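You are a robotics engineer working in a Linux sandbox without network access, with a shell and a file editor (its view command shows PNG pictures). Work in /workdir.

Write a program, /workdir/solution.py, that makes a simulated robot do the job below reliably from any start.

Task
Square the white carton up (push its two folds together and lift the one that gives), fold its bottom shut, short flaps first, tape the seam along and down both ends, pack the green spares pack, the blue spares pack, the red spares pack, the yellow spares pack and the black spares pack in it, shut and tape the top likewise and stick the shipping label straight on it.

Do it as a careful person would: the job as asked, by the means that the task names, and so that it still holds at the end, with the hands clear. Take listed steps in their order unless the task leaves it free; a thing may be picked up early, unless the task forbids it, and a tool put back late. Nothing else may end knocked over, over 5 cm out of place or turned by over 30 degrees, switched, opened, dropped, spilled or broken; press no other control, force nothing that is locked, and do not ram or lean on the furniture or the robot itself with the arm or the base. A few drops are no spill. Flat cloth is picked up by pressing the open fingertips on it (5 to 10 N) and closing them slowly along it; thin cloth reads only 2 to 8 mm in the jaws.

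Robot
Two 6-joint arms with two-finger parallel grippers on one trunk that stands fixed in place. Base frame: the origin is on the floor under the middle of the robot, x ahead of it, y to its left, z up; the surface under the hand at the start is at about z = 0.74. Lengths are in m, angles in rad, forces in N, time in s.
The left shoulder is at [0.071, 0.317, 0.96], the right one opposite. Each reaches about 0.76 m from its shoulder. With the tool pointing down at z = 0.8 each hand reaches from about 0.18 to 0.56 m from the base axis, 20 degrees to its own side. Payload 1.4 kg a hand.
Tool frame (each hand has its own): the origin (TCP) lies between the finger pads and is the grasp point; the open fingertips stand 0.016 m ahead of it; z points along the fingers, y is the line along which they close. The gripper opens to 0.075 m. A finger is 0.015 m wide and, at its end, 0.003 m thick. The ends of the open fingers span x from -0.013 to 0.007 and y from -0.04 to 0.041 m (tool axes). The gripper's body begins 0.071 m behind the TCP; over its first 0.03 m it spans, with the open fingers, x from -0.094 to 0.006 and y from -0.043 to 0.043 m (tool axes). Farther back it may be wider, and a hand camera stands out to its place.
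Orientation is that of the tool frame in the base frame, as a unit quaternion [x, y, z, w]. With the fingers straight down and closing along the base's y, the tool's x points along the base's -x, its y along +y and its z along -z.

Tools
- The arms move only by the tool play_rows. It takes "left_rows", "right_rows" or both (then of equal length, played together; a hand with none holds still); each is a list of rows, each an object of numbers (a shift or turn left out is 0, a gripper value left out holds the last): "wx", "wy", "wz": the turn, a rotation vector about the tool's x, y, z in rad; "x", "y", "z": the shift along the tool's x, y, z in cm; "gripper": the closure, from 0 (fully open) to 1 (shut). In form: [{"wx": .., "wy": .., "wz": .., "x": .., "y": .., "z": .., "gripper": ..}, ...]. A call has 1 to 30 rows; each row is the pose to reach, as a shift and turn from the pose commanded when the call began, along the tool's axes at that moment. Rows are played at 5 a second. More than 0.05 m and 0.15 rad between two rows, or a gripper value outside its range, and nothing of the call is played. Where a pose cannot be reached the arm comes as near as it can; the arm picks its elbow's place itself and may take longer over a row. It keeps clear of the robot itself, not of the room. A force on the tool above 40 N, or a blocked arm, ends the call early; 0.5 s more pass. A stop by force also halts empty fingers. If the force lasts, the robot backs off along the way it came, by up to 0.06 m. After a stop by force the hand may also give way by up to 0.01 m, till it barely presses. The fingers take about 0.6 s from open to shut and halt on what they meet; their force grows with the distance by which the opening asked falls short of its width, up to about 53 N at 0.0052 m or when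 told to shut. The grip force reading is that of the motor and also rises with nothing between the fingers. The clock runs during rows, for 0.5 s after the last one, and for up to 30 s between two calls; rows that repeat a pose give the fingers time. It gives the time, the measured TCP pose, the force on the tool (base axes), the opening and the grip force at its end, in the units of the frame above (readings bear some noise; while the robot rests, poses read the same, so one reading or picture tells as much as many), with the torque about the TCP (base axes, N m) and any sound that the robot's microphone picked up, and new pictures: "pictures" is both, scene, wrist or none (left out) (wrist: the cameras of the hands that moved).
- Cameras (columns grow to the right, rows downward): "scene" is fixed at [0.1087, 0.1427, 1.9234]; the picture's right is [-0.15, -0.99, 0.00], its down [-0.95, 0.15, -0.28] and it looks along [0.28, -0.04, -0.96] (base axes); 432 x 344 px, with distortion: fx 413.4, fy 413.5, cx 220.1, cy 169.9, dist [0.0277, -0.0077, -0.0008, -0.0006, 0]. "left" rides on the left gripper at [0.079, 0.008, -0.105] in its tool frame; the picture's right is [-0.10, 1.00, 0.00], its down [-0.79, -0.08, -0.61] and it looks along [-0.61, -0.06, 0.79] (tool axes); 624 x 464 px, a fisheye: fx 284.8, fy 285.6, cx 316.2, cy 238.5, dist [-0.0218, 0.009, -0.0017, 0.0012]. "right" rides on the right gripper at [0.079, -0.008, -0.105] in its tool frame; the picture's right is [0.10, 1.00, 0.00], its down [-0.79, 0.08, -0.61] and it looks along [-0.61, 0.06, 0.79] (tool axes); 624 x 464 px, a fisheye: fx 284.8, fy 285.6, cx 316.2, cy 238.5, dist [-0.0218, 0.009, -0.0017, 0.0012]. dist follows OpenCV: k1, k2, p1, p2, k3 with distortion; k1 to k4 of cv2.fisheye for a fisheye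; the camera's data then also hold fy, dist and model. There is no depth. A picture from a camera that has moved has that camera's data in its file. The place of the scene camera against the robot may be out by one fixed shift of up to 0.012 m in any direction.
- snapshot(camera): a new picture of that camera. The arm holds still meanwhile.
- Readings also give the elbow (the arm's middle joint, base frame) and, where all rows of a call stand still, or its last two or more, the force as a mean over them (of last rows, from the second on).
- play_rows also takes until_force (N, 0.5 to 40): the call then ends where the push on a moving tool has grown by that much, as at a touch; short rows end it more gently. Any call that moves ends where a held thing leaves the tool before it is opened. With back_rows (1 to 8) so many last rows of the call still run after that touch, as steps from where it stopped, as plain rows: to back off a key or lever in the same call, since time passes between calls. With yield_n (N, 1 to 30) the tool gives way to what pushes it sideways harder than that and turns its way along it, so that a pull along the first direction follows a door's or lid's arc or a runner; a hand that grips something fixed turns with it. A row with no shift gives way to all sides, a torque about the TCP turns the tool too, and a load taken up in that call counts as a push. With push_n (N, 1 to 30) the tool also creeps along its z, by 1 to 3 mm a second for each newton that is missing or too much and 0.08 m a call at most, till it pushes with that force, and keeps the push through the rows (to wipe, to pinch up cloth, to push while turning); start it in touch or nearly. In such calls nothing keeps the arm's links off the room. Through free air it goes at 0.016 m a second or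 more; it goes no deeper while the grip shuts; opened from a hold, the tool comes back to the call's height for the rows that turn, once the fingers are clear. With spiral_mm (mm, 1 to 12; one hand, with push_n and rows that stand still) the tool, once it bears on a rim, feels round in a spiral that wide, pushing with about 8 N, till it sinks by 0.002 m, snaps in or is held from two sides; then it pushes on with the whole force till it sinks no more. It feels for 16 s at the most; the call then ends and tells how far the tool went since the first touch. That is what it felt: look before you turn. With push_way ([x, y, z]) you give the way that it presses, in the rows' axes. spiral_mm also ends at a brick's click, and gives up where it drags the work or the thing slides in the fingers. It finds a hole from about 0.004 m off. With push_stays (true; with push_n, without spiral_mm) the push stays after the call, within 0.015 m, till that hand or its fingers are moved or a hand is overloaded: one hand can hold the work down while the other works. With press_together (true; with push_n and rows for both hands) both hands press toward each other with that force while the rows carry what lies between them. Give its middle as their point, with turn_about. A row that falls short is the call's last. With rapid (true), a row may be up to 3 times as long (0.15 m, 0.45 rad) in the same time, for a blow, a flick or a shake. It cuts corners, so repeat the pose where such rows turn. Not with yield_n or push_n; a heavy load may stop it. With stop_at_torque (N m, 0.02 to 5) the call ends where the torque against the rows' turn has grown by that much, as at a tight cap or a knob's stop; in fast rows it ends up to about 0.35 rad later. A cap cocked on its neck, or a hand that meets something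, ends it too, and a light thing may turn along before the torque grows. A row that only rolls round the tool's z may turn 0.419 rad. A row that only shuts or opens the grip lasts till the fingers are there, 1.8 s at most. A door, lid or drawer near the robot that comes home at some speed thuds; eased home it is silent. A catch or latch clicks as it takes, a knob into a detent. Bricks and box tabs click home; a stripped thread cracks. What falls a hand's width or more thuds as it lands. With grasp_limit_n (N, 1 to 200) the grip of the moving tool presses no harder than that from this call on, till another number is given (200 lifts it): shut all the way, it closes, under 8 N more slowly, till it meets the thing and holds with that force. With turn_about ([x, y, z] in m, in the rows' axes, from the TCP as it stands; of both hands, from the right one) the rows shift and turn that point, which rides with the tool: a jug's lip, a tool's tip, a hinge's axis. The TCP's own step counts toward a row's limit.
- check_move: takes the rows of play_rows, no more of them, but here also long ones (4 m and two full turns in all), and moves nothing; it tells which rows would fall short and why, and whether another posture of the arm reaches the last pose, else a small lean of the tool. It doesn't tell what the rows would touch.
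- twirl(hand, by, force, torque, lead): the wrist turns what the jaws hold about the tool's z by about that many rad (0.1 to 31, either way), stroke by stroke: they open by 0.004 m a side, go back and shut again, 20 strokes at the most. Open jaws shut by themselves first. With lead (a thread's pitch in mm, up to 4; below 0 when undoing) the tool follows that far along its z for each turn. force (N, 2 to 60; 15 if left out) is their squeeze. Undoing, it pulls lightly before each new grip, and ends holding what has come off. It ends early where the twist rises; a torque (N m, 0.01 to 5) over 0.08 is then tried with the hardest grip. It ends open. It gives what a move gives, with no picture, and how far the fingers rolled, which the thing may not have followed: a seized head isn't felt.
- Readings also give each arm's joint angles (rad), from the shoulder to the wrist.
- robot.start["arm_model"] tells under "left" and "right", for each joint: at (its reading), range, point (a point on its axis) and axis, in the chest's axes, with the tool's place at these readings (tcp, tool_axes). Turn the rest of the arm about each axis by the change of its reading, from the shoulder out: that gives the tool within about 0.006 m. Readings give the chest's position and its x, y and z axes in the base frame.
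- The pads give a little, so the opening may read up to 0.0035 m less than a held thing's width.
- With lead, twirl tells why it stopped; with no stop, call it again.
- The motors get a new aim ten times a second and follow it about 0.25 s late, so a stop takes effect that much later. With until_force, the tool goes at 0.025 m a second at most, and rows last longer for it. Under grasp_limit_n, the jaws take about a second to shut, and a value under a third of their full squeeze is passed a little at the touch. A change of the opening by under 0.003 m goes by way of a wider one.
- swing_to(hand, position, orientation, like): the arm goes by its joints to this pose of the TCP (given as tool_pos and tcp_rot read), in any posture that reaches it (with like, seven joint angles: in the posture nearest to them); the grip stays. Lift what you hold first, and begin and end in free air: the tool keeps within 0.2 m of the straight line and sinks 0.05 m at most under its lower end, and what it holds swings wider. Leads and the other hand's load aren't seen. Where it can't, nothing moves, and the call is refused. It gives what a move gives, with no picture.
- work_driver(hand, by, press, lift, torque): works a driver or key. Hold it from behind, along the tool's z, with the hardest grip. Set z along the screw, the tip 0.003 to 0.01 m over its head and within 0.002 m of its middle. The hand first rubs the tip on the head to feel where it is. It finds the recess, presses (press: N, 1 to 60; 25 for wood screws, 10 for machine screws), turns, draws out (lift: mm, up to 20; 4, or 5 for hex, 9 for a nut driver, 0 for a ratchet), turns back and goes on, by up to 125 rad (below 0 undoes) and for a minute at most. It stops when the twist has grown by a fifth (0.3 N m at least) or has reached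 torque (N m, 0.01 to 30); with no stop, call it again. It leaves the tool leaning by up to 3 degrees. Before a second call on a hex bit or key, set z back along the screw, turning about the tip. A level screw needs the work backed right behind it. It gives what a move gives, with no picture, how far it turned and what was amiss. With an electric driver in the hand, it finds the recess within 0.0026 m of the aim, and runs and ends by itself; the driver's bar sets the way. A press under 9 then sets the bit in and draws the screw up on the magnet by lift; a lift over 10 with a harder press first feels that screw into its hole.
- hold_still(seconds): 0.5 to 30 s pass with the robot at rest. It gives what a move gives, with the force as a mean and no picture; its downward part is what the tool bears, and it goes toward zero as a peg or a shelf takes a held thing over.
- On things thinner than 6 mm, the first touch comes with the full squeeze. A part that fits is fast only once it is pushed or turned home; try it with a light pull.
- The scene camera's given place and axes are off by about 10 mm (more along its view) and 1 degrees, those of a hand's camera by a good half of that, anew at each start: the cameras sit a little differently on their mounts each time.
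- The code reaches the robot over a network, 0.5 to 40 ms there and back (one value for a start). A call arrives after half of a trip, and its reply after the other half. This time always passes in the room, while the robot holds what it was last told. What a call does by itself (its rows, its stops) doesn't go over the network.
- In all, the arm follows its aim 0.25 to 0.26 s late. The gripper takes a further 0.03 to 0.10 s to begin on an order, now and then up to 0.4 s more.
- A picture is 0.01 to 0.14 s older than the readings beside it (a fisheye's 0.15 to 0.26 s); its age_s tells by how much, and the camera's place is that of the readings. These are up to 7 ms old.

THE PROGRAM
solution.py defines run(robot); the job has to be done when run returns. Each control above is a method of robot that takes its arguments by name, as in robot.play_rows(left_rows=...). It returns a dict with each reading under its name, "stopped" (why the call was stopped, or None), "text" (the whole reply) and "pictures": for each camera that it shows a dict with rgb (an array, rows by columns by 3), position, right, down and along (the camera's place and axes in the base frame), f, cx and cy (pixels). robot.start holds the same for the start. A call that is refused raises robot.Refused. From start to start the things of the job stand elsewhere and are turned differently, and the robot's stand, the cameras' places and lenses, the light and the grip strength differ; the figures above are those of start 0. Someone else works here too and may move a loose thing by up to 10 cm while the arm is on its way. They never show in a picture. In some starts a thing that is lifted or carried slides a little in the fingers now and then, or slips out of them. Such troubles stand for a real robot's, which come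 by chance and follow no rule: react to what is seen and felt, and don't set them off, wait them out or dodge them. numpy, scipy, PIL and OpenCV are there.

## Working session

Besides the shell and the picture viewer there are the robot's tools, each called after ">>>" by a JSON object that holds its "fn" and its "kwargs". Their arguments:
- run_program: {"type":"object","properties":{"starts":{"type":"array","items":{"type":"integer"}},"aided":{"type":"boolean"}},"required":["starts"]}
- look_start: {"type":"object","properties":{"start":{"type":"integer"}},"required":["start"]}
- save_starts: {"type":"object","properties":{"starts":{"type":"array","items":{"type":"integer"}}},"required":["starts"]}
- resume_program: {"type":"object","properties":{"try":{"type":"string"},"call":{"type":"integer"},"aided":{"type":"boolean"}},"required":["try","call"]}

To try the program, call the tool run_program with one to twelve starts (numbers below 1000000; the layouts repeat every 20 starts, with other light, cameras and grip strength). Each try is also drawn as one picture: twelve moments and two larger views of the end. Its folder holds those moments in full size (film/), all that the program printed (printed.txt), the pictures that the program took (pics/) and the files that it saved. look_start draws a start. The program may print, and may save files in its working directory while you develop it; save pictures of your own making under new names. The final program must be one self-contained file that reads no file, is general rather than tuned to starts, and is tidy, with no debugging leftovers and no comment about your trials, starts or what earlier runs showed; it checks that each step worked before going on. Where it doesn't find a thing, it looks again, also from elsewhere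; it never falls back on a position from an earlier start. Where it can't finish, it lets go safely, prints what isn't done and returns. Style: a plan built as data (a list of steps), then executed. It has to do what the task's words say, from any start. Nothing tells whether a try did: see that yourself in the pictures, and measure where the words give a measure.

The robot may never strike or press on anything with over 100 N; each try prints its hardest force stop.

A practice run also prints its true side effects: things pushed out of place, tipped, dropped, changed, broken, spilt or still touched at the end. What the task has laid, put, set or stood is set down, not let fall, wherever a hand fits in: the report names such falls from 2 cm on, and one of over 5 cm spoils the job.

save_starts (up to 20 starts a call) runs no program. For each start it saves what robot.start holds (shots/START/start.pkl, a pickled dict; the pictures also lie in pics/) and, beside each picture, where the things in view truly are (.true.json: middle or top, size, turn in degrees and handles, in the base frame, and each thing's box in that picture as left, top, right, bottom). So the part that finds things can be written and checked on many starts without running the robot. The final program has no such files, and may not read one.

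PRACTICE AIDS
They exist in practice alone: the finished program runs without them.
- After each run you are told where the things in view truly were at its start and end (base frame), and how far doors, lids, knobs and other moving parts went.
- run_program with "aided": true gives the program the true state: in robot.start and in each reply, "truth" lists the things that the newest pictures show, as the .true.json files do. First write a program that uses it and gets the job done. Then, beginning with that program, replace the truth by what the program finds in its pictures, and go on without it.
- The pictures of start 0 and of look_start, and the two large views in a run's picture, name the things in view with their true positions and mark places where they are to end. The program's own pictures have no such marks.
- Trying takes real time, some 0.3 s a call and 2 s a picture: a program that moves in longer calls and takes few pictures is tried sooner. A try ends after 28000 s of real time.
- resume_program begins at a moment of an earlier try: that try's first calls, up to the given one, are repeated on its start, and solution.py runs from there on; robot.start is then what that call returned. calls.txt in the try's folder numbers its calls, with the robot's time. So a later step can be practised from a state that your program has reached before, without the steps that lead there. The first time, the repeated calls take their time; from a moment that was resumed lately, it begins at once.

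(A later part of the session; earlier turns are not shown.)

>>> {"fn": "run_program", "kwargs": {"starts": [140,151,152,153,154,156,157,158,162,163]}}

```text
start 140: the program ran to its end; ended at 224 s after 131 calls; force stops 0; side effects: none; picture: runs/123_start140/film.png
truly, at the start (base frame, m): white carton middle [0.366, 0.153, 0.742], turned -73.0 degrees; spares pack middle [0.649, 0.178, 0.76], turned 89.0 degrees; white carton inside top [0.323, 0.14, 0.828], turned -73.0 degrees; spares pack middle [0.455, 0.547, 0.756], turned 20.0 degrees; spares pack middle [0.442, 0.365, 0.753], turned -110.0 degrees; spares pack middle [0.551, 0.447, 0.755], turned -124.0 degrees; spares pack middle [0.594, 0.312, 0.752], turned -43.0 degrees; shipping label middle [0.622, -0.415, 0.815], turned -126.0 degrees; white carton back bottom flap middle [0.324, -0.037, 0.752], turned to 0.0 degrees (shut 90.0, open 0.0); white carton back wall middle [0.414, -0.01, 0.752], turned to 178.0 degrees (shut 90.0, open 0.0); white carton front bottom flap middle [0.276, 0.126, 0.742], turned to 0.0 degrees (shut 90.0, open 0.0); white carton left bottom flap middle [0.269, 0.161, 0.749], turned to 0.0 degrees (shut 90.0, open 0.0); white carton left wall middle [0.356, 0.187, 0.749], turned to 2.0 degrees (shut 90.0, open 0.0); white carton back top flap middle [0.504, 0.017, 0.752], turned to 0.0 degrees (shut 90.0, open 0.0); white carton front top flap middle [0.456, 0.18, 0.742], turned to 0.0 degrees (shut 90.0, open 0.0); white carton left top flap middle [0.442, 0.212, 0.749], turned to 0.0 degrees (shut 90.0, open 0.0)
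truly, at the end (base frame, m): white carton middle [0.366, 0.153, 0.742], turned -73.0 degrees; spares pack middle [0.649, 0.178, 0.76], turned 89.0 degrees; white carton inside top [0.323, 0.14, 0.828], turned -73.0 degrees; spares pack middle [0.455, 0.547, 0.756], turned 20.0 degrees; spares pack middle [0.442, 0.365, 0.753], turned -110.0 degrees; spares pack middle [0.551, 0.447, 0.755], turned -124.0 degrees; spares pack middle [0.594, 0.312, 0.752], turned -43.0 degrees; shipping label middle [0.622, -0.415, 0.815], turned -126.0 degrees; white carton left bottom flap middle [0.269, 0.161, 0.749], turned to 0.0 degrees (shut 90.0, open 0.0); white carton left wall middle [0.356, 0.187, 0.749], turned to 2.0 degrees (shut 90.0, open 0.0); white carton front bottom flap middle [0.276, 0.126, 0.742], turned to 0.0 degrees (shut 90.0, open 0.0); white carton left top flap middle [0.442, 0.212, 0.749], turned to 0.0 degrees (shut 90.0, open 0.0); red tape gun middle [0.458, -0.25, 0.769], turned 1.0 degrees; white carton front top flap middle [0.456, 0.18, 0.742], turned to 0.0 degrees (shut 90.0, open 0.0); white carton right bottom flap middle [0.338, -0.069, 0.745], turned to -0.0 degrees (shut 90.0, open 0.0); white carton back bottom flap middle [0.324, -0.037, 0.752], turned to 0.0 degrees (shut 90.0, open 0.0)
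truly, parts that move: white carton back bottom flap turns from 90 (shut) to 0 (open) degrees: 0 at the start, 0 to 0 on the way, 0 at the end; white carton back wall turns from 90 (shut) to 0 (open) degrees: 178 at the start, 178 to 178 on the way, 178 at the end; white carton front bottom flap turns from 90 (shut) to 0 (open) degrees: 0 at the start, 0 to 0 on the way, 0 at the end; white carton left bottom flap turns from 90 (shut) to 0 (open) degrees: 0 at the start, 0 to 0 on the way, 0 at the end; white carton left wall turns from 90 (shut) to 0 (open) degrees: 2 at the start, 2 to 2 on the way, 2 at the end; white carton back top flap turns from 90 (shut) to 0 (open) degrees: 0 at the start, 0 to 0 on the way, 0 at the end; white carton front top flap turns from 90 (shut) to 0 (open) degrees: 0 at the start, 0 to 0 on the way, 0 at the end; white carton left top flap turns from 90 (shut) to 0 (open) degrees: 0 at the start, 0 to 0 on the way, 0 at the end
Trouble: the right hand has not got down round the gun.
Trouble: the right hand has not got down round the gun.
Trouble: the right hand has not got down round the gun.
Trouble: the right hand has not got down round the gun.
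Trouble: the gun was not where it had been.
Trouble: the right hand has not got down round the gun.
Trouble: the right hand has not got down round the gun.
Trouble: the right hand has not got down round the gun.
Not done: lay the tape gun ready; move the packs out of the way; square the carton up; turn the carton bottom up; move the carton to where its bottom is shut; fold the short bottom flaps; fold the long bottom flaps; tape the bottom; lay the carton on its side; stand the carton on its bottom; pack the green spares pack; pack the blue spares pack; pack the red spares pack; pack the yellow spares pack; pack the black spares pack; move the carton to where its top is shut; fold the short top flaps; fold the long top flaps; tape the top; move the carton to where it is labelled; peel the shipping label off its feeder; lay the shipping label on the carton; press the shipping label down; put the tape gun back; take the hands clear.

start 151: the program ran to its end; ended at 1132 s after 578 calls; force stops 0; side effects: none; picture: runs/123_start151/film.png
truly, at the start (base frame, m): white carton middle [0.387, 0.027, 0.742], turned -76.0 degrees; spares pack middle [0.529, 0.239, 0.76], turned -45.0 degrees; white carton inside top [0.343, 0.016, 0.828], turned -76.0 degrees; spares pack middle [0.365, 0.226, 0.756], turned -71.0 degrees; spares pack middle [0.519, 0.378, 0.753], turned 66.0 degrees; spares pack middle [0.413, 0.315, 0.755], turned 174.0 degrees; spares pack middle [0.635, 0.281, 0.752], turned 71.0 degrees; shipping label middle [0.52, -0.524, 0.815], turned -98.0 degrees; white carton front bottom flap middle [0.296, 0.004, 0.742], turned to 0.0 degrees (shut 90.0, open 0.0); white carton left bottom flap middle [0.291, 0.039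, 0.749], turned to 0.0 degrees (shut 90.0, open 0.0); white carton back bottom flap middle [0.338, -0.161, 0.752], turned to 0.0 degrees (shut 90.0, open 0.0); white carton left wall middle [0.378, 0.061, 0.749], turned to 2.0 degrees (shut 90.0, open 0.0); white carton left top flap middle [0.465, 0.083, 0.749], turned to 0.0 degrees (shut 90.0, open 0.0); white carton back wall middle [0.429, -0.138, 0.752], turned to 178.0 degrees (shut 90.0, open 0.0); white carton front top flap middle [0.478, 0.05, 0.742], turned to 0.0 degrees (shut 90.0, open 0.0); white carton back top flap middle [0.52, -0.114, 0.752], turned to 0.0 degrees (shut 90.0, open 0.0)
truly, at the end (base frame, m): white carton middle [0.513, 0.002, 0.792], turned -92.0 degrees; shipping label middle [0.384, 0.005, 0.845], turned -4.0 degrees; red tape gun middle [0.466, -0.357, 0.769], turned 3.0 degrees; white carton left wall middle [0.431, 0.124, 0.792], turned to 87.7 degrees (shut 90.0, open 0.0); white carton right wall middle [0.421, -0.119, 0.792], turned to 87.7 degrees (shut 90.0, open 0.0); white carton left top flap middle [0.431, 0.081, 0.839], turned to 89.9 degrees (shut 90.0, open 0.0); white carton right top flap middle [0.421, -0.076, 0.839], turned to 89.9 degrees (shut 90.0, open 0.0); white carton back top flap middle [0.382, 0.001, 0.843], turned to 90.1 degrees (shut 90.0, open 0.0); white carton back wall middle [0.339, 0.003, 0.792], turned to 92.3 degrees (shut 90.0, open 0.0); label feeder middle [0.545, -0.528, 0.777], turned -98.0 degrees; white carton front top flap middle [0.47, 0.004, 0.843], turned to 90.1 degrees (shut 90.0, open 0.0)
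truly, parts that move: white carton front bottom flap turns from 90 (shut) to 0 (open) degrees: 0 at the start, -1.5 to 90.3 on the way, 90 at the end; white carton left bottom flap turns from 90 (shut) to 0 (open) degrees: 0 at the start, -0.7 to 133.7 on the way, 89.7 at the end; white carton back bottom flap turns from 90 (shut) to 0 (open) degrees: 0 at the start, -0.8 to 90.3 on the way, 90 at the end; white carton left wall turns from 90 (shut) to 0 (open) degrees: 2 at the start, 2 to 104.6 on the way, 87.7 at the end; white carton left top flap turns from 90 (shut) to 0 (open) degrees: 0 at the start, -0.2 to 126.2 on the way, 89.9 at the end; white carton back wall turns from 90 (shut) to 0 (open) degrees: 178 at the start, 46.9 to 178 on the way, 92.3 at the end; white carton front top flap turns from 90 (shut) to 0 (open) degrees: 0 at the start, -4.3 to 90.3 on the way, 90.1 at the end; white carton back top flap turns from 90 (shut) to 0 (open) degrees: 0 at the start, -0.9 to 90.3 on the way, 90.1 at the end
Trouble: the left hand has not got down round the green.
Trouble: the green was not where it had been.
The carton is packed, taped and labelled.

start 152: the program ran to its end; ended at 1193 s after 614 calls; force stops 0; side effects: none; picture: runs/123_start152/film.png
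truly, at the start (base frame, m): spares pack middle [0.336, 0.244, 0.76], turned -137.0 degrees; white carton inside top [0.4, 0.045, 0.828], turned -104.0 degrees; spares pack middle [0.618, 0.227, 0.756], turned -146.0 degrees; spares pack middle [0.673, 0.117, 0.753], turned -49.0 degrees; spares pack middle [0.508, 0.221, 0.755], turned -60.0 degrees; spares pack middle [0.475, 0.343, 0.752], turned -31.0 degrees; shipping label middle [0.563, -0.516, 0.815], turned -123.0 degrees; white carton back bottom flap middle [0.311, -0.108, 0.752], turned to 0.0 degrees (shut 90.0, open 0.0); white carton back wall middle [0.402, -0.13, 0.752], turned to 178.0 degrees (shut 90.0, open 0.0); white carton front bottom flap middle [0.352, 0.057, 0.742], turned to 0.0 degrees (shut 90.0, open 0.0); white carton left bottom flap middle [0.364, 0.09, 0.749], turned to 0.0 degrees (shut 90.0, open 0.0); white carton back top flap middle [0.493, -0.153, 0.752], turned to 0.0 degrees (shut 90.0, open 0.0); white carton left wall middle [0.452, 0.069, 0.749], turned to 2.0 degrees (shut 90.0, open 0.0); white carton front top flap middle [0.534, 0.012, 0.742], turned to 0.0 degrees (shut 90.0, open 0.0); white carton left top flap middle [0.539, 0.047, 0.749], turned to 0.0 degrees (shut 90.0, open 0.0); red tape gun middle [0.464, -0.356, 0.769], turned 2.0 degrees
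truly, at the end (base frame, m): white carton middle [0.516, 0.005, 0.792], turned -91.0 degrees; shipping label middle [0.389, 0.009, 0.845], turned -2.0 degrees; red tape gun middle [0.465, -0.359, 0.769], turned 0.0 degrees; white carton left wall middle [0.43, 0.125, 0.792], turned to 88.5 degrees (shut 90.0, open 0.0); white carton right wall middle [0.428, -0.118, 0.792], turned to 88.5 degrees (shut 90.0, open 0.0); white carton right top flap middle [0.427, -0.075, 0.839], turned to 89.9 degrees (shut 90.0, open 0.0); white carton left top flap middle [0.431, 0.082, 0.839], turned to 89.9 degrees (shut 90.0, open 0.0); white carton back top flap middle [0.385, 0.002, 0.843], turned to 90.1 degrees (shut 90.0, open 0.0); white carton back wall middle [0.342, 0.002, 0.792], turned to 91.5 degrees (shut 90.0, open 0.0); white carton front top flap middle [0.473, 0.005, 0.843], turned to 90.1 degrees (shut 90.0, open 0.0); label feeder middle [0.585, -0.53, 0.777], turned -123.0 degrees
truly, parts that move: white carton back bottom flap turns from 90 (shut) to 0 (open) degrees: 0 at the start, 0 to 90.3 on the way, 90 at the end; white carton back wall turns from 90 (shut) to 0 (open) degrees: 178 at the start, 45 to 178 on the way, 91.5 at the end; white carton front bottom flap turns from 90 (shut) to 0 (open) degrees: 0 at the start, 0 to 90.3 on the way, 90 at the end; white carton left bottom flap turns from 90 (shut) to 0 (open) degrees: 0 at the start, -0.2 to 133.9 on the way, 89.7 at the end; white carton back top flap turns from 90 (shut) to 0 (open) degrees: 0 at the start, 0 to 90.3 on the way, 90.1 at the end; white carton left wall turns from 90 (shut) to 0 (open) degrees: 2 at the start, 2 to 107 on the way, 88.5 at the end; white carton front top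 flap turns from 90 (shut) to 0 (open) degrees: 0 at the start, -0.5 to 90.3 on the way, 90.1 at the end; white carton left top flap turns from 90 (shut) to 0 (open) degrees: 0 at the start, -0.8 to 126.2 on the way, 89.9 at the end
The carton is packed, taped and labelled.

start 153: the program ran to its end; ended at 1107 s after 566 calls; force stops 0; side effects: none; picture: runs/123_start153/film.png
truly, at the start (base frame, m): white carton middle [0.348, 0.044, 0.742], turned -70.0 degrees; spares pack middle [0.398, 0.254, 0.76], turned 84.0 degrees; white carton inside top [0.306, 0.029, 0.828], turned -70.0 degrees; spares pack middle [0.274, 0.279, 0.756], turned -115.0 degrees; spares pack middle [0.511, 0.389, 0.753], turned 78.0 degrees; spares pack middle [0.374, 0.421, 0.755], turned 114.0 degrees; spares pack middle [0.534, 0.289, 0.752], turned 71.0 degrees; shipping label middle [0.424, -0.53, 0.815], turned -91.0 degrees; white carton front bottom flap middle [0.259, 0.012, 0.742], turned to 0.0 degrees (shut 90.0, open 0.0); white carton left bottom flap middle [0.251, 0.047, 0.749], turned to 0.0 degrees (shut 90.0, open 0.0); white carton left wall middle [0.336, 0.077, 0.749], turned to 2.0 degrees (shut 90.0, open 0.0); white carton back bottom flap middle [0.317, -0.148, 0.752], turned to 0.0 degrees (shut 90.0, open 0.0); white carton back wall middle [0.405, -0.116, 0.752], turned to 178.0 degrees (shut 90.0, open 0.0); white carton left top flap middle [0.42, 0.108, 0.749], turned to 0.0 degrees (shut 90.0, open 0.0); white carton front top flap middle [0.436, 0.076, 0.742], turned to 0.0 degrees (shut 90.0, open 0.0); white carton back top flap middle [0.494, -0.084, 0.752], turned to 0.0 degrees (shut 90.0, open 0.0)
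truly, at the end (base frame, m): white carton middle [0.507, 0.002, 0.792], turned -92.0 degrees; shipping label middle [0.378, 0.004, 0.845], turned -3.0 degrees; red tape gun middle [0.364, -0.356, 0.769], turned 3.0 degrees; white carton right wall middle [0.417, -0.121, 0.792], turned to 87.8 degrees (shut 90.0, open 0.0); white carton left wall middle [0.423, 0.123, 0.792], turned to 87.8 degrees (shut 90.0, open 0.0); white carton right top flap middle [0.416, -0.077, 0.839], turned to 89.9 degrees (shut 90.0, open 0.0); white carton left top flap middle [0.423, 0.08, 0.839], turned to 89.9 degrees (shut 90.0, open 0.0); label feeder middle [0.45, -0.531, 0.777], turned -91.0 degrees; white carton back top flap middle [0.376, -0.001, 0.843], turned to 90.2 degrees (shut 90.0, open 0.0); white carton back wall middle [0.333, 0.0, 0.792], turned to 92.2 degrees (shut 90.0, open 0.0); white carton front top flap middle [0.464, 0.003, 0.843], turned to 90.1 degrees (shut 90.0, open 0.0)
truly, parts that move: white carton front bottom flap turns from 90 (shut) to 0 (open) degrees: 0 at the start, 0 to 90.3 on the way, 90 at the end; white carton left bottom flap turns from 90 (shut) to 0 (open) degrees: 0 at the start, -0.6 to 132.3 on the way, 89.7 at the end; white carton left wall turns from 90 (shut) to 0 (open) degrees: 2 at the start, 2 to 106.8 on the way, 87.8 at the end; white carton back bottom flap turns from 90 (shut) to 0 (open) degrees: 0 at the start, 0 to 90.3 on the way, 90 at the end; white carton back wall turns from 90 (shut) to 0 (open) degrees: 178 at the start, 47.1 to 178 on the way, 92.2 at the end; white carton left top flap turns from 90 (shut) to 0 (open) degrees: 0 at the start, 0 to 125.1 on the way, 89.9 at the end; white carton front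 top flap turns from 90 (shut) to 0 (open) degrees: 0 at the start, -2.7 to 90.3 on the way, 90.1 at the end; white carton back top flap turns from 90 (shut) to 0 (open) degrees: 0 at the start, 0 to 90.3 on the way, 90.2 at the end
Trouble: the red is not in the left hand.
The carton is packed, taped and labelled.

start 154: the program ran to its end; ended at 1225 s after 630 calls; force stops 0; side effects: none; picture: runs/123_start154/film.png
truly, at the start (base frame, m): white carton middle [0.401, 0.047, 0.742], turned -83.0 degrees; spares pack middle [0.748, 0.166, 0.76], turned 138.0 degrees; white carton inside top [0.357, 0.042, 0.828], turned -83.0 degrees; spares pack middle [0.435, 0.371, 0.756], turned 169.0 degrees; spares pack middle [0.497, 0.252, 0.753], turned -84.0 degrees; spares pack middle [0.663, 0.379, 0.755], turned -27.0 degrees; spares pack middle [0.674, 0.27, 0.752], turned 68.0 degrees; shipping label middle [0.682, -0.541, 0.815], turned -65.0 degrees; white carton back bottom flap middle [0.327, -0.132, 0.752], turned to 0.0 degrees (shut 90.0, open 0.0); white carton front bottom flap middle [0.308, 0.037, 0.742], turned to 0.0 degrees (shut 90.0, open 0.0); white carton left bottom flap middle [0.308, 0.072, 0.749], turned to 0.0 degrees (shut 90.0, open 0.0); white carton back wall middle [0.42, -0.121, 0.752], turned to 178.0 degrees (shut 90.0, open 0.0); white carton left wall middle [0.397, 0.082, 0.749], turned to 2.0 degrees (shut 90.0, open 0.0); white carton back top flap middle [0.514, -0.111, 0.752], turned to 0.0 degrees (shut 90.0, open 0.0); white carton front top flap middle [0.494, 0.058, 0.742], turned to 0.0 degrees (shut 90.0, open 0.0); white carton left top flap middle [0.486, 0.093, 0.749], turned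 to 0.0 degrees (shut 90.0, open 0.0)
truly, at the end (base frame, m): white carton middle [0.515, 0.004, 0.792], turned -91.0 degrees; shipping label middle [0.387, 0.006, 0.845], turned -2.0 degrees; white carton right wall middle [0.426, -0.119, 0.792], turned to 87.8 degrees (shut 90.0, open 0.0); white carton left wall middle [0.43, 0.125, 0.792], turned to 87.8 degrees (shut 90.0, open 0.0); white carton right top flap middle [0.425, -0.076, 0.839], turned to 89.9 degrees (shut 90.0, open 0.0); white carton left top flap middle [0.431, 0.081, 0.839], turned to 89.9 degrees (shut 90.0, open 0.0); red tape gun middle [0.509, -0.359, 0.769], turned 2.0 degrees; white carton back top flap middle [0.384, 0.0, 0.843], turned to 90.2 degrees (shut 90.0, open 0.0); white carton back wall middle [0.341, 0.001, 0.792], turned to 92.2 degrees (shut 90.0, open 0.0); white carton front top flap middle [0.472, 0.005, 0.843], turned to 90.1 degrees (shut 90.0, open 0.0)
truly, parts that move: white carton back bottom flap turns from 90 (shut) to 0 (open) degrees: 0 at the start, 0 to 90.3 on the way, 90 at the end; white carton front bottom flap turns from 90 (shut) to 0 (open) degrees: 0 at the start, 0 to 90.3 on the way, 90 at the end; white carton left bottom flap turns from 90 (shut) to 0 (open) degrees: 0 at the start, -0.6 to 132.7 on the way, 89.7 at the end; white carton back wall turns from 90 (shut) to 0 (open) degrees: 178 at the start, 45.2 to 178 on the way, 92.2 at the end; white carton left wall turns from 90 (shut) to 0 (open) degrees: 2 at the start, 2 to 105.2 on the way, 87.8 at the end; white carton back top flap turns from 90 (shut) to 0 (open) degrees: 0 at the start, -1 to 90.3 on the way, 90.2 at the end; white carton front top flap turns from 90 (shut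) to 0 (open) degrees: 0 at the start, -3.8 to 90.3 on the way, 90.1 at the end; white carton left top flap turns from 90 (shut) to 0 (open) degrees: 0 at the start, -0.9 to 124 on the way, 89.9 at the end
Trouble: the blue was not where it had been.
Trouble: the move was stopped: stopped in row 3 (left hand): the held thing left the tool; the commanded pose is now the measured one.
The carton is packed, taped and labelled.

start 156: the program ran to its end; ended at 1413 s after 709 calls; force stops 0; side effects: none; picture: runs/123_start156/film.png
truly, at the start (base frame, m): white carton middle [0.476, 0.16, 0.742], turned -70.0 degrees; spares pack middle [0.686, 0.369, 0.76], turned 11.0 degrees; white carton inside top [0.434, 0.145, 0.828], turned -70.0 degrees; spares pack middle [0.485, 0.375, 0.756], turned -86.0 degrees; spares pack middle [0.682, 0.24, 0.753], turned -3.0 degrees; spares pack middle [0.391, 0.522, 0.755], turned -72.0 degrees; spares pack middle [0.704, 0.141, 0.752], turned 159.0 degrees; shipping label middle [0.635, -0.356, 0.815], turned -96.0 degrees; white carton left bottom flap middle [0.38, 0.163, 0.749], turned to 0.0 degrees (shut 90.0, open 0.0); white carton back bottom flap middle [0.445, -0.031, 0.752], turned to 0.0 degrees (shut 90.0, open 0.0); white carton right bottom flap middle [0.461, -0.063, 0.745], turned to -0.0 degrees (shut 90.0, open 0.0); white carton front bottom flap middle [0.388, 0.128, 0.742], turned to 0.0 degrees (shut 90.0, open 0.0); white carton left wall middle [0.464, 0.193, 0.749], turned to 2.0 degrees (shut 90.0, open 0.0); white carton back wall middle [0.534, 0.0, 0.752], turned to 178.0 degrees (shut 90.0, open 0.0); white carton left top flap middle [0.549, 0.224, 0.749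], turned to 0.0 degrees (shut 90.0, open 0.0); red tape gun middle [0.513, -0.206, 0.769], turned 2.0 degrees
truly, at the end (base frame, m): white carton middle [0.509, 0.0, 0.792], turned -92.0 degrees; shipping label middle [0.379, 0.005, 0.845], turned -3.0 degrees; white carton left wall middle [0.425, 0.121, 0.792], turned to 87.9 degrees (shut 90.0, open 0.0); white carton right wall middle [0.418, -0.123, 0.792], turned to 87.9 degrees (shut 90.0, open 0.0); white carton right top flap middle [0.418, -0.079, 0.839], turned to 89.9 degrees (shut 90.0, open 0.0); white carton left top flap middle [0.425, 0.078, 0.839], turned to 89.9 degrees (shut 90.0, open 0.0); white carton back top flap middle [0.378, -0.003, 0.843], turned to 90.1 degrees (shut 90.0, open 0.0); red tape gun middle [0.527, -0.21, 0.769], turned 2.0 degrees; white carton back wall middle [0.335, -0.001, 0.792], turned to 92.1 degrees (shut 90.0, open 0.0); white carton front top flap middle [0.466, 0.001, 0.843], turned to 90.1 degrees (shut 90.0, open 0.0)
truly, parts that move: white carton left bottom flap turns from 90 (shut) to 0 (open) degrees: 0 at the start, 0 to 135.3 on the way, 89.7 at the end; white carton back bottom flap turns from 90 (shut) to 0 (open) degrees: 0 at the start, 0 to 90.3 on the way, 90 at the end; white carton right bottom flap turns from 90 (shut) to 0 (open) degrees: -0 at the start, -0.3 to 133.4 on the way, 89.7 at the end; white carton front bottom flap turns from 90 (shut) to 0 (open) degrees: 0 at the start, 0 to 90.3 on the way, 90 at the end; white carton left wall turns from 90 (shut) to 0 (open) degrees: 2 at the start, 2 to 106.3 on the way, 87.9 at the end; white carton back wall turns from 90 (shut) to 0 (open) degrees: 178 at the start, 45 to 178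 on the way, 92.1 at the end; white carton left top flap turns from 90 (shut) to 0 (open) degrees: 0 at the start, -0.4 to 125.4 on the way, 89.9 at the end; white carton front top flap turns from 90 (shut) to 0 (open) degrees: 0 at the start, -6 to 90.3 on the way, 90.1 at the end
Trouble: the tape does not cover the seam and both ends.
Trouble: the blue pack does not go down to its berth.
The carton is packed, taped and labelled.

start 157: the program ran to its end; ended at 1421 s after 732 calls; force stops 0; side effects: none; picture: runs/123_start157/film.png
truly, at the start (base frame, m): white carton middle [0.391, 0.057, 0.742], turned -82.0 degrees; spares pack middle [0.561, 0.27, 0.76], turned 7.0 degrees; white carton inside top [0.347, 0.05, 0.828], turned -82.0 degrees; spares pack middle [0.33, 0.349, 0.756], turned 180.0 degrees; spares pack middle [0.537, 0.373, 0.753], turned 146.0 degrees; spares pack middle [0.471, 0.262, 0.755], turned 79.0 degrees; spares pack middle [0.353, 0.268, 0.752], turned 124.0 degrees; shipping label middle [0.667, -0.457, 0.815], turned -125.0 degrees; white carton back bottom flap middle [0.323, -0.125, 0.752], turned to 0.0 degrees (shut 90.0, open 0.0); white carton front bottom flap middle [0.298, 0.043, 0.742], turned to 0.0 degrees (shut 90.0, open 0.0); white carton left bottom flap middle [0.297, 0.078, 0.749], turned to 0.0 degrees (shut 90.0, open 0.0); white carton back wall middle [0.416, -0.111, 0.752], turned to 178.0 degrees (shut 90.0, open 0.0); white carton left wall middle [0.386, 0.092, 0.749], turned to 2.0 degrees (shut 90.0, open 0.0); white carton back top flap middle [0.509, -0.097, 0.752], turned to 0.0 degrees (shut 90.0, open 0.0); white carton front top flap middle [0.484, 0.071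, 0.742], turned to 0.0 degrees (shut 90.0, open 0.0); white carton left top flap middle [0.475, 0.105, 0.749], turned to 0.0 degrees (shut 90.0, open 0.0)
truly, at the end (base frame, m): white carton middle [0.511, 0.003, 0.792], turned -90.0 degrees; shipping label middle [0.385, 0.001, 0.845], turned 0.0 degrees; red tape gun middle [0.464, -0.307, 0.769], turned 3.0 degrees; white carton left wall middle [0.423, 0.124, 0.792], turned to 89.7 degrees (shut 90.0, open 0.0); white carton right wall middle [0.425, -0.12, 0.792], turned to 89.7 degrees (shut 90.0, open 0.0); white carton left top flap middle [0.423, 0.081, 0.839], turned to 89.9 degrees (shut 90.0, open 0.0); white carton right top flap middle [0.424, -0.077, 0.839], turned to 89.9 degrees (shut 90.0, open 0.0); white carton back top flap middle [0.38, 0.001, 0.843], turned to 90.1 degrees (shut 90.0, open 0.0); white carton back wall middle [0.337, 0.001, 0.792], turned to 90.3 degrees (shut 90.0, open 0.0); white carton front top flap middle [0.467, 0.003, 0.843], turned to 90.1 degrees (shut 90.0, open 0.0)
truly, parts that move: white carton back bottom flap turns from 90 (shut) to 0 (open) degrees: 0 at the start, 0 to 90.3 on the way, 90 at the end; white carton front bottom flap turns from 90 (shut) to 0 (open) degrees: 0 at the start, 0 to 90.3 on the way, 90 at the end; white carton left bottom flap turns from 90 (shut) to 0 (open) degrees: 0 at the start, -1.3 to 132.4 on the way, 89.7 at the end; white carton back wall turns from 90 (shut) to 0 (open) degrees: 178 at the start, 45.2 to 178 on the way, 90.3 at the end; white carton left wall turns from 90 (shut) to 0 (open) degrees: 2 at the start, 2 to 105.6 on the way, 89.7 at the end; white carton back top flap turns from 90 (shut) to 0 (open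) degrees: 0 at the start, -1.5 to 90.3 on the way, 90.1 at the end; white carton front top flap turns from 90 (shut) to 0 (open) degrees: 0 at the start, -4.9 to 90.3 on the way, 90.1 at the end; white carton left top flap turns from 90 (shut) to 0 (open) degrees: 0 at the start, -0.7 to 115.3 on the way, 89.9 at the end
Trouble: the move was stopped: stopped in row 4 (right hand): the held thing left the tool; the commanded pose is now the measured one.
Trouble: the move was stopped: stopped in row 25 (right hand): the held thing left the tool; the commanded pose is now the measured one.
Trouble: the blue pack does not go down to its berth.
Trouble: the move was stopped: the arm would meet the robot's body.
Trouble: the black was not where it had been.
The carton is packed, taped and labelled.

start 158: the program ran to its end; ended at 1140 s after 582 calls; force stops 0; side effects: none; picture: runs/123_start158/film.png
truly, at the start (base frame, m): white carton middle [0.35, 0.09, 0.742], turned -90.0 degrees; spares pack middle [0.594, 0.286, 0.76], turned 3.0 degrees; white carton inside top [0.305, 0.09, 0.828], turned -90.0 degrees; spares pack middle [0.391, 0.357, 0.756], turned 162.0 degrees; spares pack middle [0.32, 0.471, 0.753], turned -152.0 degrees; spares pack middle [0.238, 0.257, 0.755], turned -50.0 degrees; spares pack middle [0.516, 0.392, 0.752], turned -65.0 degrees; shipping label middle [0.455, -0.455, 0.815], turned -90.0 degrees; white carton back bottom flap middle [0.256, -0.08, 0.752], turned to 0.0 degrees (shut 90.0, open 0.0); white carton back wall middle [0.35, -0.08, 0.752], turned to 178.0 degrees (shut 90.0, open 0.0); white carton front bottom flap middle [0.256, 0.09, 0.742], turned to 0.0 degrees (shut 90.0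, open 0.0); white carton left bottom flap middle [0.26, 0.125, 0.749], turned to 0.0 degrees (shut 90.0, open 0.0); white carton left wall middle [0.35, 0.125, 0.749], turned to 2.0 degrees (shut 90.0, open 0.0); white carton back top flap middle [0.444, -0.08, 0.752], turned to 0.0 degrees (shut 90.0, open 0.0); white carton front top flap middle [0.444, 0.09, 0.742], turned to 0.0 degrees (shut 90.0, open 0.0); white carton left top flap middle [0.44, 0.125, 0.749], turned to 0.0 degrees (shut 90.0, open 0.0)
truly, at the end (base frame, m): white carton middle [0.517, 0.003, 0.792], turned -92.0 degrees; shipping label middle [0.387, 0.008, 0.845], turned -4.0 degrees; red tape gun middle [0.369, -0.31, 0.769], turned 3.0 degrees; label feeder middle [0.481, -0.455, 0.777], turned -90.0 degrees; white carton right wall middle [0.426, -0.119, 0.792], turned to 87.8 degrees (shut 90.0, open 0.0); white carton left wall middle [0.434, 0.125, 0.792], turned to 87.8 degrees (shut 90.0, open 0.0); white carton right top flap middle [0.426, -0.076, 0.839], turned to 89.9 degrees (shut 90.0, open 0.0); white carton left top flap middle [0.434, 0.081, 0.839], turned to 89.9 degrees (shut 90.0, open 0.0); white carton back top flap middle [0.386, 0.001, 0.843], turned to 90.2 degrees (shut 90.0, open 0.0); white carton back wall middle [0.343, 0.003, 0.792], turned to 92.2 degrees (shut 90.0, open 0.0); white carton front top flap middle [0.474, 0.005, 0.843], turned to 90.1 degrees (shut 90.0, open 0.0)
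truly, parts that move: white carton back bottom flap turns from 90 (shut) to 0 (open) degrees: 0 at the start, 0 to 90.3 on the way, 90 at the end; white carton back wall turns from 90 (shut) to 0 (open) degrees: 178 at the start, 45.7 to 178 on the way, 92.2 at the end; white carton front bottom flap turns from 90 (shut) to 0 (open) degrees: 0 at the start, 0 to 90.3 on the way, 90 at the end; white carton left bottom flap turns from 90 (shut) to 0 (open) degrees: 0 at the start, -0.1 to 131.8 on the way, 89.7 at the end; white carton left wall turns from 90 (shut) to 0 (open) degrees: 2 at the start, 2 to 105.8 on the way, 87.8 at the end; white carton back top flap turns from 90 (shut) to 0 (open) degrees: 0 at the start, -0.9 to 90.3 on the way, 90.2 at the end; white carton front top flap turns from 90 (shut) to 0 (open) degrees: 0 at the start, -3.4 to 90.3 on the way, 90.1 at the end; white carton left top flap turns from 90 (shut) to 0 (open) degrees: 0 at the start, -2.2 to 125.5 on the way, 89.9 at the end
Trouble: the black pack does not go down to its berth.
The carton is packed, taped and labelled.

start 162: the program ran to its end; ended at 1212 s after 584 calls; force stops 0; side effects: none; picture: runs/123_start162/film.png
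truly, at the start (base frame, m): spares pack middle [0.421, 0.562, 0.76], turned -155.0 degrees; white carton inside top [0.274, 0.261, 0.828], turned -70.0 degrees; spares pack middle [0.294, 0.673, 0.756], turned 10.0 degrees; spares pack middle [0.522, 0.347, 0.753], turned 129.0 degrees; spares pack middle [0.214, 0.456, 0.755], turned 88.0 degrees; spares pack middle [0.564, 0.203, 0.752], turned -30.0 degrees; shipping label middle [0.352, -0.317, 0.815], turned -89.0 degrees; white carton back bottom flap middle [0.287, 0.085, 0.752], turned to 0.0 degrees (shut 90.0, open 0.0); white carton left wall middle [0.303, 0.31, 0.749], turned to 2.0 degrees (shut 90.0, open 0.0); white carton back wall middle [0.375, 0.118, 0.752], turned to 178.0 degrees (shut 90.0, open 0.0); white carton left bottom flap middle [0.219, 0.278, 0.749], turned to 0.0 degrees (shut 90.0, open 0.0); white carton front bottom flap middle [0.228, 0.244, 0.742], turned to 0.0 degrees (shut 90.0, open 0.0); white carton left top flap middle [0.387, 0.341, 0.749], turned to 0.0 degrees (shut 90.0, open 0.0); red tape gun middle [0.363, -0.156, 0.769], turned 2.0 degrees; white carton front top flap middle [0.403, 0.31, 0.742], turned to 0.0 degrees (shut 90.0, open 0.0); white carton back top flap middle [0.463, 0.15, 0.752], turned to 0.0 degrees (shut 90.0, open 0.0)
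truly, at the end (base frame, m): white carton middle [0.571, 0.083, 0.792], turned -91.0 degrees; shipping label middle [0.444, 0.082, 0.845], turned 0.0 degrees; label feeder middle [0.378, -0.316, 0.777], turned -89.0 degrees; red tape gun middle [0.373, -0.153, 0.769], turned 2.0 degrees; white carton left top flap middle [0.487, 0.161, 0.839], turned to 89.9 degrees (shut 90.0, open 0.0); white carton left wall middle [0.486, 0.204, 0.792], turned to 88.5 degrees (shut 90.0, open 0.0); white carton back top flap middle [0.441, 0.081, 0.843], turned to 90.2 degrees (shut 90.0, open 0.0); white carton back wall middle [0.398, 0.082, 0.792], turned to 91.5 degrees (shut 90.0, open 0.0); white carton front top flap middle [0.528, 0.084, 0.843], turned to 90.1 degrees (shut 90.0, open 0.0); white carton right wall middle [0.483, -0.039, 0.792], turned to 88.5 degrees (shut 90.0, open 0.0); white carton right top flap middle [0.482, 0.004, 0.839], turned to 89.9 degrees (shut 90.0, open 0.0)
truly, parts that move: white carton back bottom flap turns from 90 (shut) to 0 (open) degrees: 0 at the start, 0 to 90.3 on the way, 90 at the end; white carton left wall turns from 90 (shut) to 0 (open) degrees: 2 at the start, 2 to 105.5 on the way, 88.5 at the end; white carton back wall turns from 90 (shut) to 0 (open) degrees: 178 at the start, 46 to 178 on the way, 91.5 at the end; white carton left bottom flap turns from 90 (shut) to 0 (open) degrees: 0 at the start, -0.3 to 133.6 on the way, 89.7 at the end; white carton front bottom flap turns from 90 (shut) to 0 (open) degrees: 0 at the start, 0 to 90.3 on the way, 90 at the end; white carton left top flap turns from 90 (shut) to 0 (open) degrees: 0 at the start, -0.5 to 126.2 on the way, 89.9 at the end; white carton front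 top flap turns from 90 (shut) to 0 (open) degrees: 0 at the start, -4.7 to 90.3 on the way, 90.1 at the end; white carton back top flap turns from 90 (shut) to 0 (open) degrees: 0 at the start, 0 to 90.3 on the way, 90.2 at the end
Trouble: the carton was not where it had been.
The carton is packed, taped and labelled.

start 163: the program ran to its end; ended at 1072 s after 541 calls; force stops 0; side effects: none; picture: runs/123_start163/film.png
truly, at the start (base frame, m): white carton middle [0.352, 0.189, 0.742], turned -90.0 degrees; spares pack middle [0.381, 0.397, 0.76], turned -114.0 degrees; white carton inside top [0.307, 0.188, 0.828], turned -90.0 degrees; spares pack middle [0.284, 0.377, 0.756], turned 81.0 degrees; spares pack middle [0.508, 0.479, 0.753], turned 25.0 degrees; spares pack middle [0.318, 0.532, 0.755], turned 76.0 degrees; spares pack middle [0.526, 0.184, 0.752], turned -98.0 degrees; shipping label middle [0.406, -0.4, 0.815], turned -109.0 degrees; white carton back bottom flap middle [0.259, 0.018, 0.752], turned to 0.0 degrees (shut 90.0, open 0.0); white carton back wall middle [0.353, 0.019, 0.752], turned to 178.0 degrees (shut 90.0, open 0.0); white carton front bottom flap middle [0.258, 0.188, 0.742], turned to 0.0 degrees (shut 90.0, open 0.0); white carton left wall middle [0.352, 0.224, 0.749], turned to 2.0 degrees (shut 90.0, open 0.0); white carton left bottom flap middle [0.262, 0.223, 0.749], turned to 0.0 degrees (shut 90.0, open 0.0); white carton back top flap middle [0.447, 0.02, 0.752], turned to 0.0 degrees (shut 90.0, open 0.0); white carton left top flap middle [0.441, 0.225, 0.749], turned to 0.0 degrees (shut 90.0, open 0.0); white carton front top flap middle [0.446, 0.19, 0.742], turned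 to 0.0 degrees (shut 90.0, open 0.0)
truly, at the end (base frame, m): white carton middle [0.571, 0.045, 0.792], turned -91.0 degrees; shipping label middle [0.441, 0.049, 0.845], turned -1.0 degrees; label feeder middle [0.431, -0.408, 0.777], turned -109.0 degrees; red tape gun middle [0.374, -0.208, 0.769], turned 2.0 degrees; white carton left wall middle [0.486, 0.165, 0.792], turned to 87.9 degrees (shut 90.0, open 0.0); white carton left top flap middle [0.487, 0.122, 0.839], turned to 89.9 degrees (shut 90.0, open 0.0); white carton back top flap middle [0.44, 0.041, 0.843], turned to 90.2 degrees (shut 90.0, open 0.0); white carton back wall middle [0.397, 0.042, 0.792], turned to 92.1 degrees (shut 90.0, open 0.0); white carton right wall middle [0.481, -0.078, 0.792], turned to 87.9 degrees (shut 90.0, open 0.0); white carton right top flap middle [0.481, -0.035, 0.839], turned to 89.9 degrees (shut 90.0, open 0.0); white carton front top flap middle [0.527, 0.046, 0.843], turned to 90.1 degrees (shut 90.0, open 0.0)
truly, parts that move: white carton back bottom flap turns from 90 (shut) to 0 (open) degrees: 0 at the start, -1.5 to 90.3 on the way, 90 at the end; white carton back wall turns from 90 (shut) to 0 (open) degrees: 178 at the start, 45.7 to 178 on the way, 92.1 at the end; white carton front bottom flap turns from 90 (shut) to 0 (open) degrees: 0 at the start, -1.5 to 90.3 on the way, 90 at the end; white carton left wall turns from 90 (shut) to 0 (open) degrees: 2 at the start, 2 to 104.9 on the way, 87.9 at the end; white carton left bottom flap turns from 90 (shut) to 0 (open) degrees: 0 at the start, -0.7 to 133.9 on the way, 89.7 at the end; white carton back top flap turns from 90 (shut) to 0 (open) degrees: 0 at the start, 0 to 90.3 on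 the way, 90.2 at the end; white carton left top flap turns from 90 (shut) to 0 (open) degrees: 0 at the start, -0.1 to 115 on the way, 89.9 at the end; white carton front top flap turns from 90 (shut) to 0 (open) degrees: 0 at the start, -3.2 to 90.3 on the way, 90.1 at the end
Trouble: the red was not where it had been.
The carton is packed, taped and labelled.
```

```bash
cd /workdir/w; cp ../solution.py sol_b3.py; sed -n 70,100p ../runs/123_start140/calls.txt | tr '\n' ';'; echo; sed -n 70,100p ../runs/119_start140/calls.txt | tr '\n' ';'; echo; grep -n snapshot ../runs/123_start140/calls.txt | cut -d: -f1 | tr '\n' ' '; grep -n "def gun_grasps" -B2 -A22 ../src/h_poses.py; grep -n "def holding" -A8 ../src/h_poses.py
```

```text
70 92.2 s snapshot;71 99.7 s play_rows;72 102.5 s play_rows;73 103.5 s hold_still;74 103.5 s snapshot;75 115.7 s play_rows;76 119.3 s play_rows;77 120.3 s hold_still;78 120.3 s snapshot;79 122.1 s play_rows;80 123.7 s play_rows;81 125.4 s play_rows;82 127.5 s play_rows;83 133.5 s play_rows;84 134.5 s hold_still;85 134.5 s snapshot;86 136.3 s play_rows;87 137.9 s play_rows;88 139.6 s play_rows;89 141.6 s play_rows;90 147.4 s play_rows;91 148.4 s hold_still;92 148.4 s snapshot;93 150.2 s play_rows;94 151.7 s play_rows;95 153.4 s play_rows;96 155.5 s play_rows;97 160.6 s play_rows;98 161.6 s hold_still;99 161.6 s snapshot;100 163.4 s play_rows;
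70 94.2 s snapshot;71 105.0 s play_rows;72 107.7 s play_rows;73 108.7 s hold_still;74 108.7 s snapshot;75 127.9 s play_rows;76 131.4 s play_rows;77 132.5 s hold_still;78 132.5 s snapshot;79 134.3 s play_rows;80 135.2 s play_rows;81 136.3 s play_rows;82 141.7 s play_rows;83 143.6 s play_rows;84 144.8 s play_rows;85 146.2 s play_rows;86 159.7 s play_rows;87 161.1 s play_rows;88 164.8 s play_rows;89 165.8 s hold_still;90 165.8 s snapshot;91 167.6 s play_rows;92 169.2 s play_rows;93 170.6 s play_rows;94 173.1 s play_rows;95 175.1 s play_rows;96 176.3 s play_rows;97 177.7 s play_rows;98 182.2 s play_rows;99 183.2 s hold_still;100 183.2 s snapshot;
7 8 13 16 19 23 26 29 32 36 39 42 45 49 52 55 60 63 67 70 74 78 85 92 99 106 109 113 120 127 60-
61-
62:def gun_grasps(lie="side"):
63-    """Grasps from above by the tape gun's handle, or by its roll if that stands on edge."""
64-    spot = GUN_LIES[lie]([0.03, 0, ROLL[2]]) if "side" in lie else GUN_LIES[lie](ROLL) + UP * 0.035
65-    return [Frame(spot, ry(-rad(tilt)) @ rz(turn) @ DOWN) for tilts in ((0, 15, 30), (-15, -30)) for turn in (0, np.pi) for tilt in tilts]
66-
67-
68-def stowing(carton, pack, berth, grasp):
69-    """From over the open flaps down to a pack's berth, where those by the far wall lean a little toward the robot."""
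70-    x, y, z, lean = berth
71-    low = FLOOR + z + pack.width / 2 * np.sin(rad(lean))
72-    return [holding(carton.frame.then([x, y, height], ry(-rad(angle)) @ rz(-np.pi / 2)), grasp)
73-            for height, angle in ((0.22, 14), (0.13, lean), (0.07, lean), (low, lean))]
74-
75-
76-def beside_fold(side, lean, slew, tilt):
77-    """Tool axes: the fingers down, leaned toward the carton, slewed, and tilted away from the robot."""
78-    return rz(side * rad(slew)) @ rx(-side * rad(lean)) @ ry(-rad(tilt)) @ DOWN
79-
80-
81-def backing(frame, slant, out=0.0, up=0.0, style=(0, 0), **more):
82-    """The lower edge of the left fingertips against the fold that stays on the table."""
83-    return aimed(frame, [0, 0.124 + out, up], beside_fold(1, np.interp(slant, [40, 95], [35, 48]), *style), TIP + Y * 0.003, **more)
84-
49:def holding(frame, grasp, up=0.0, grip=None):
50-    """A grasp on a thing in a frame, drawn out upward in the plane between the fingers."""
51-    R = frame.R @ grasp.R
52-    return Goal(frame(grasp.p) + unit(UP - R[:, 1] * R[2, 1]) * up, R, grip=grip)
53-
54-
55-def pack_grasps(pack, tilts=(0, 8, -8, 15, -15, 22, -22)):
56-    """Grasps by a pack's top, the more central and upright ones first."""
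57-    length, _, height = pack.size
```

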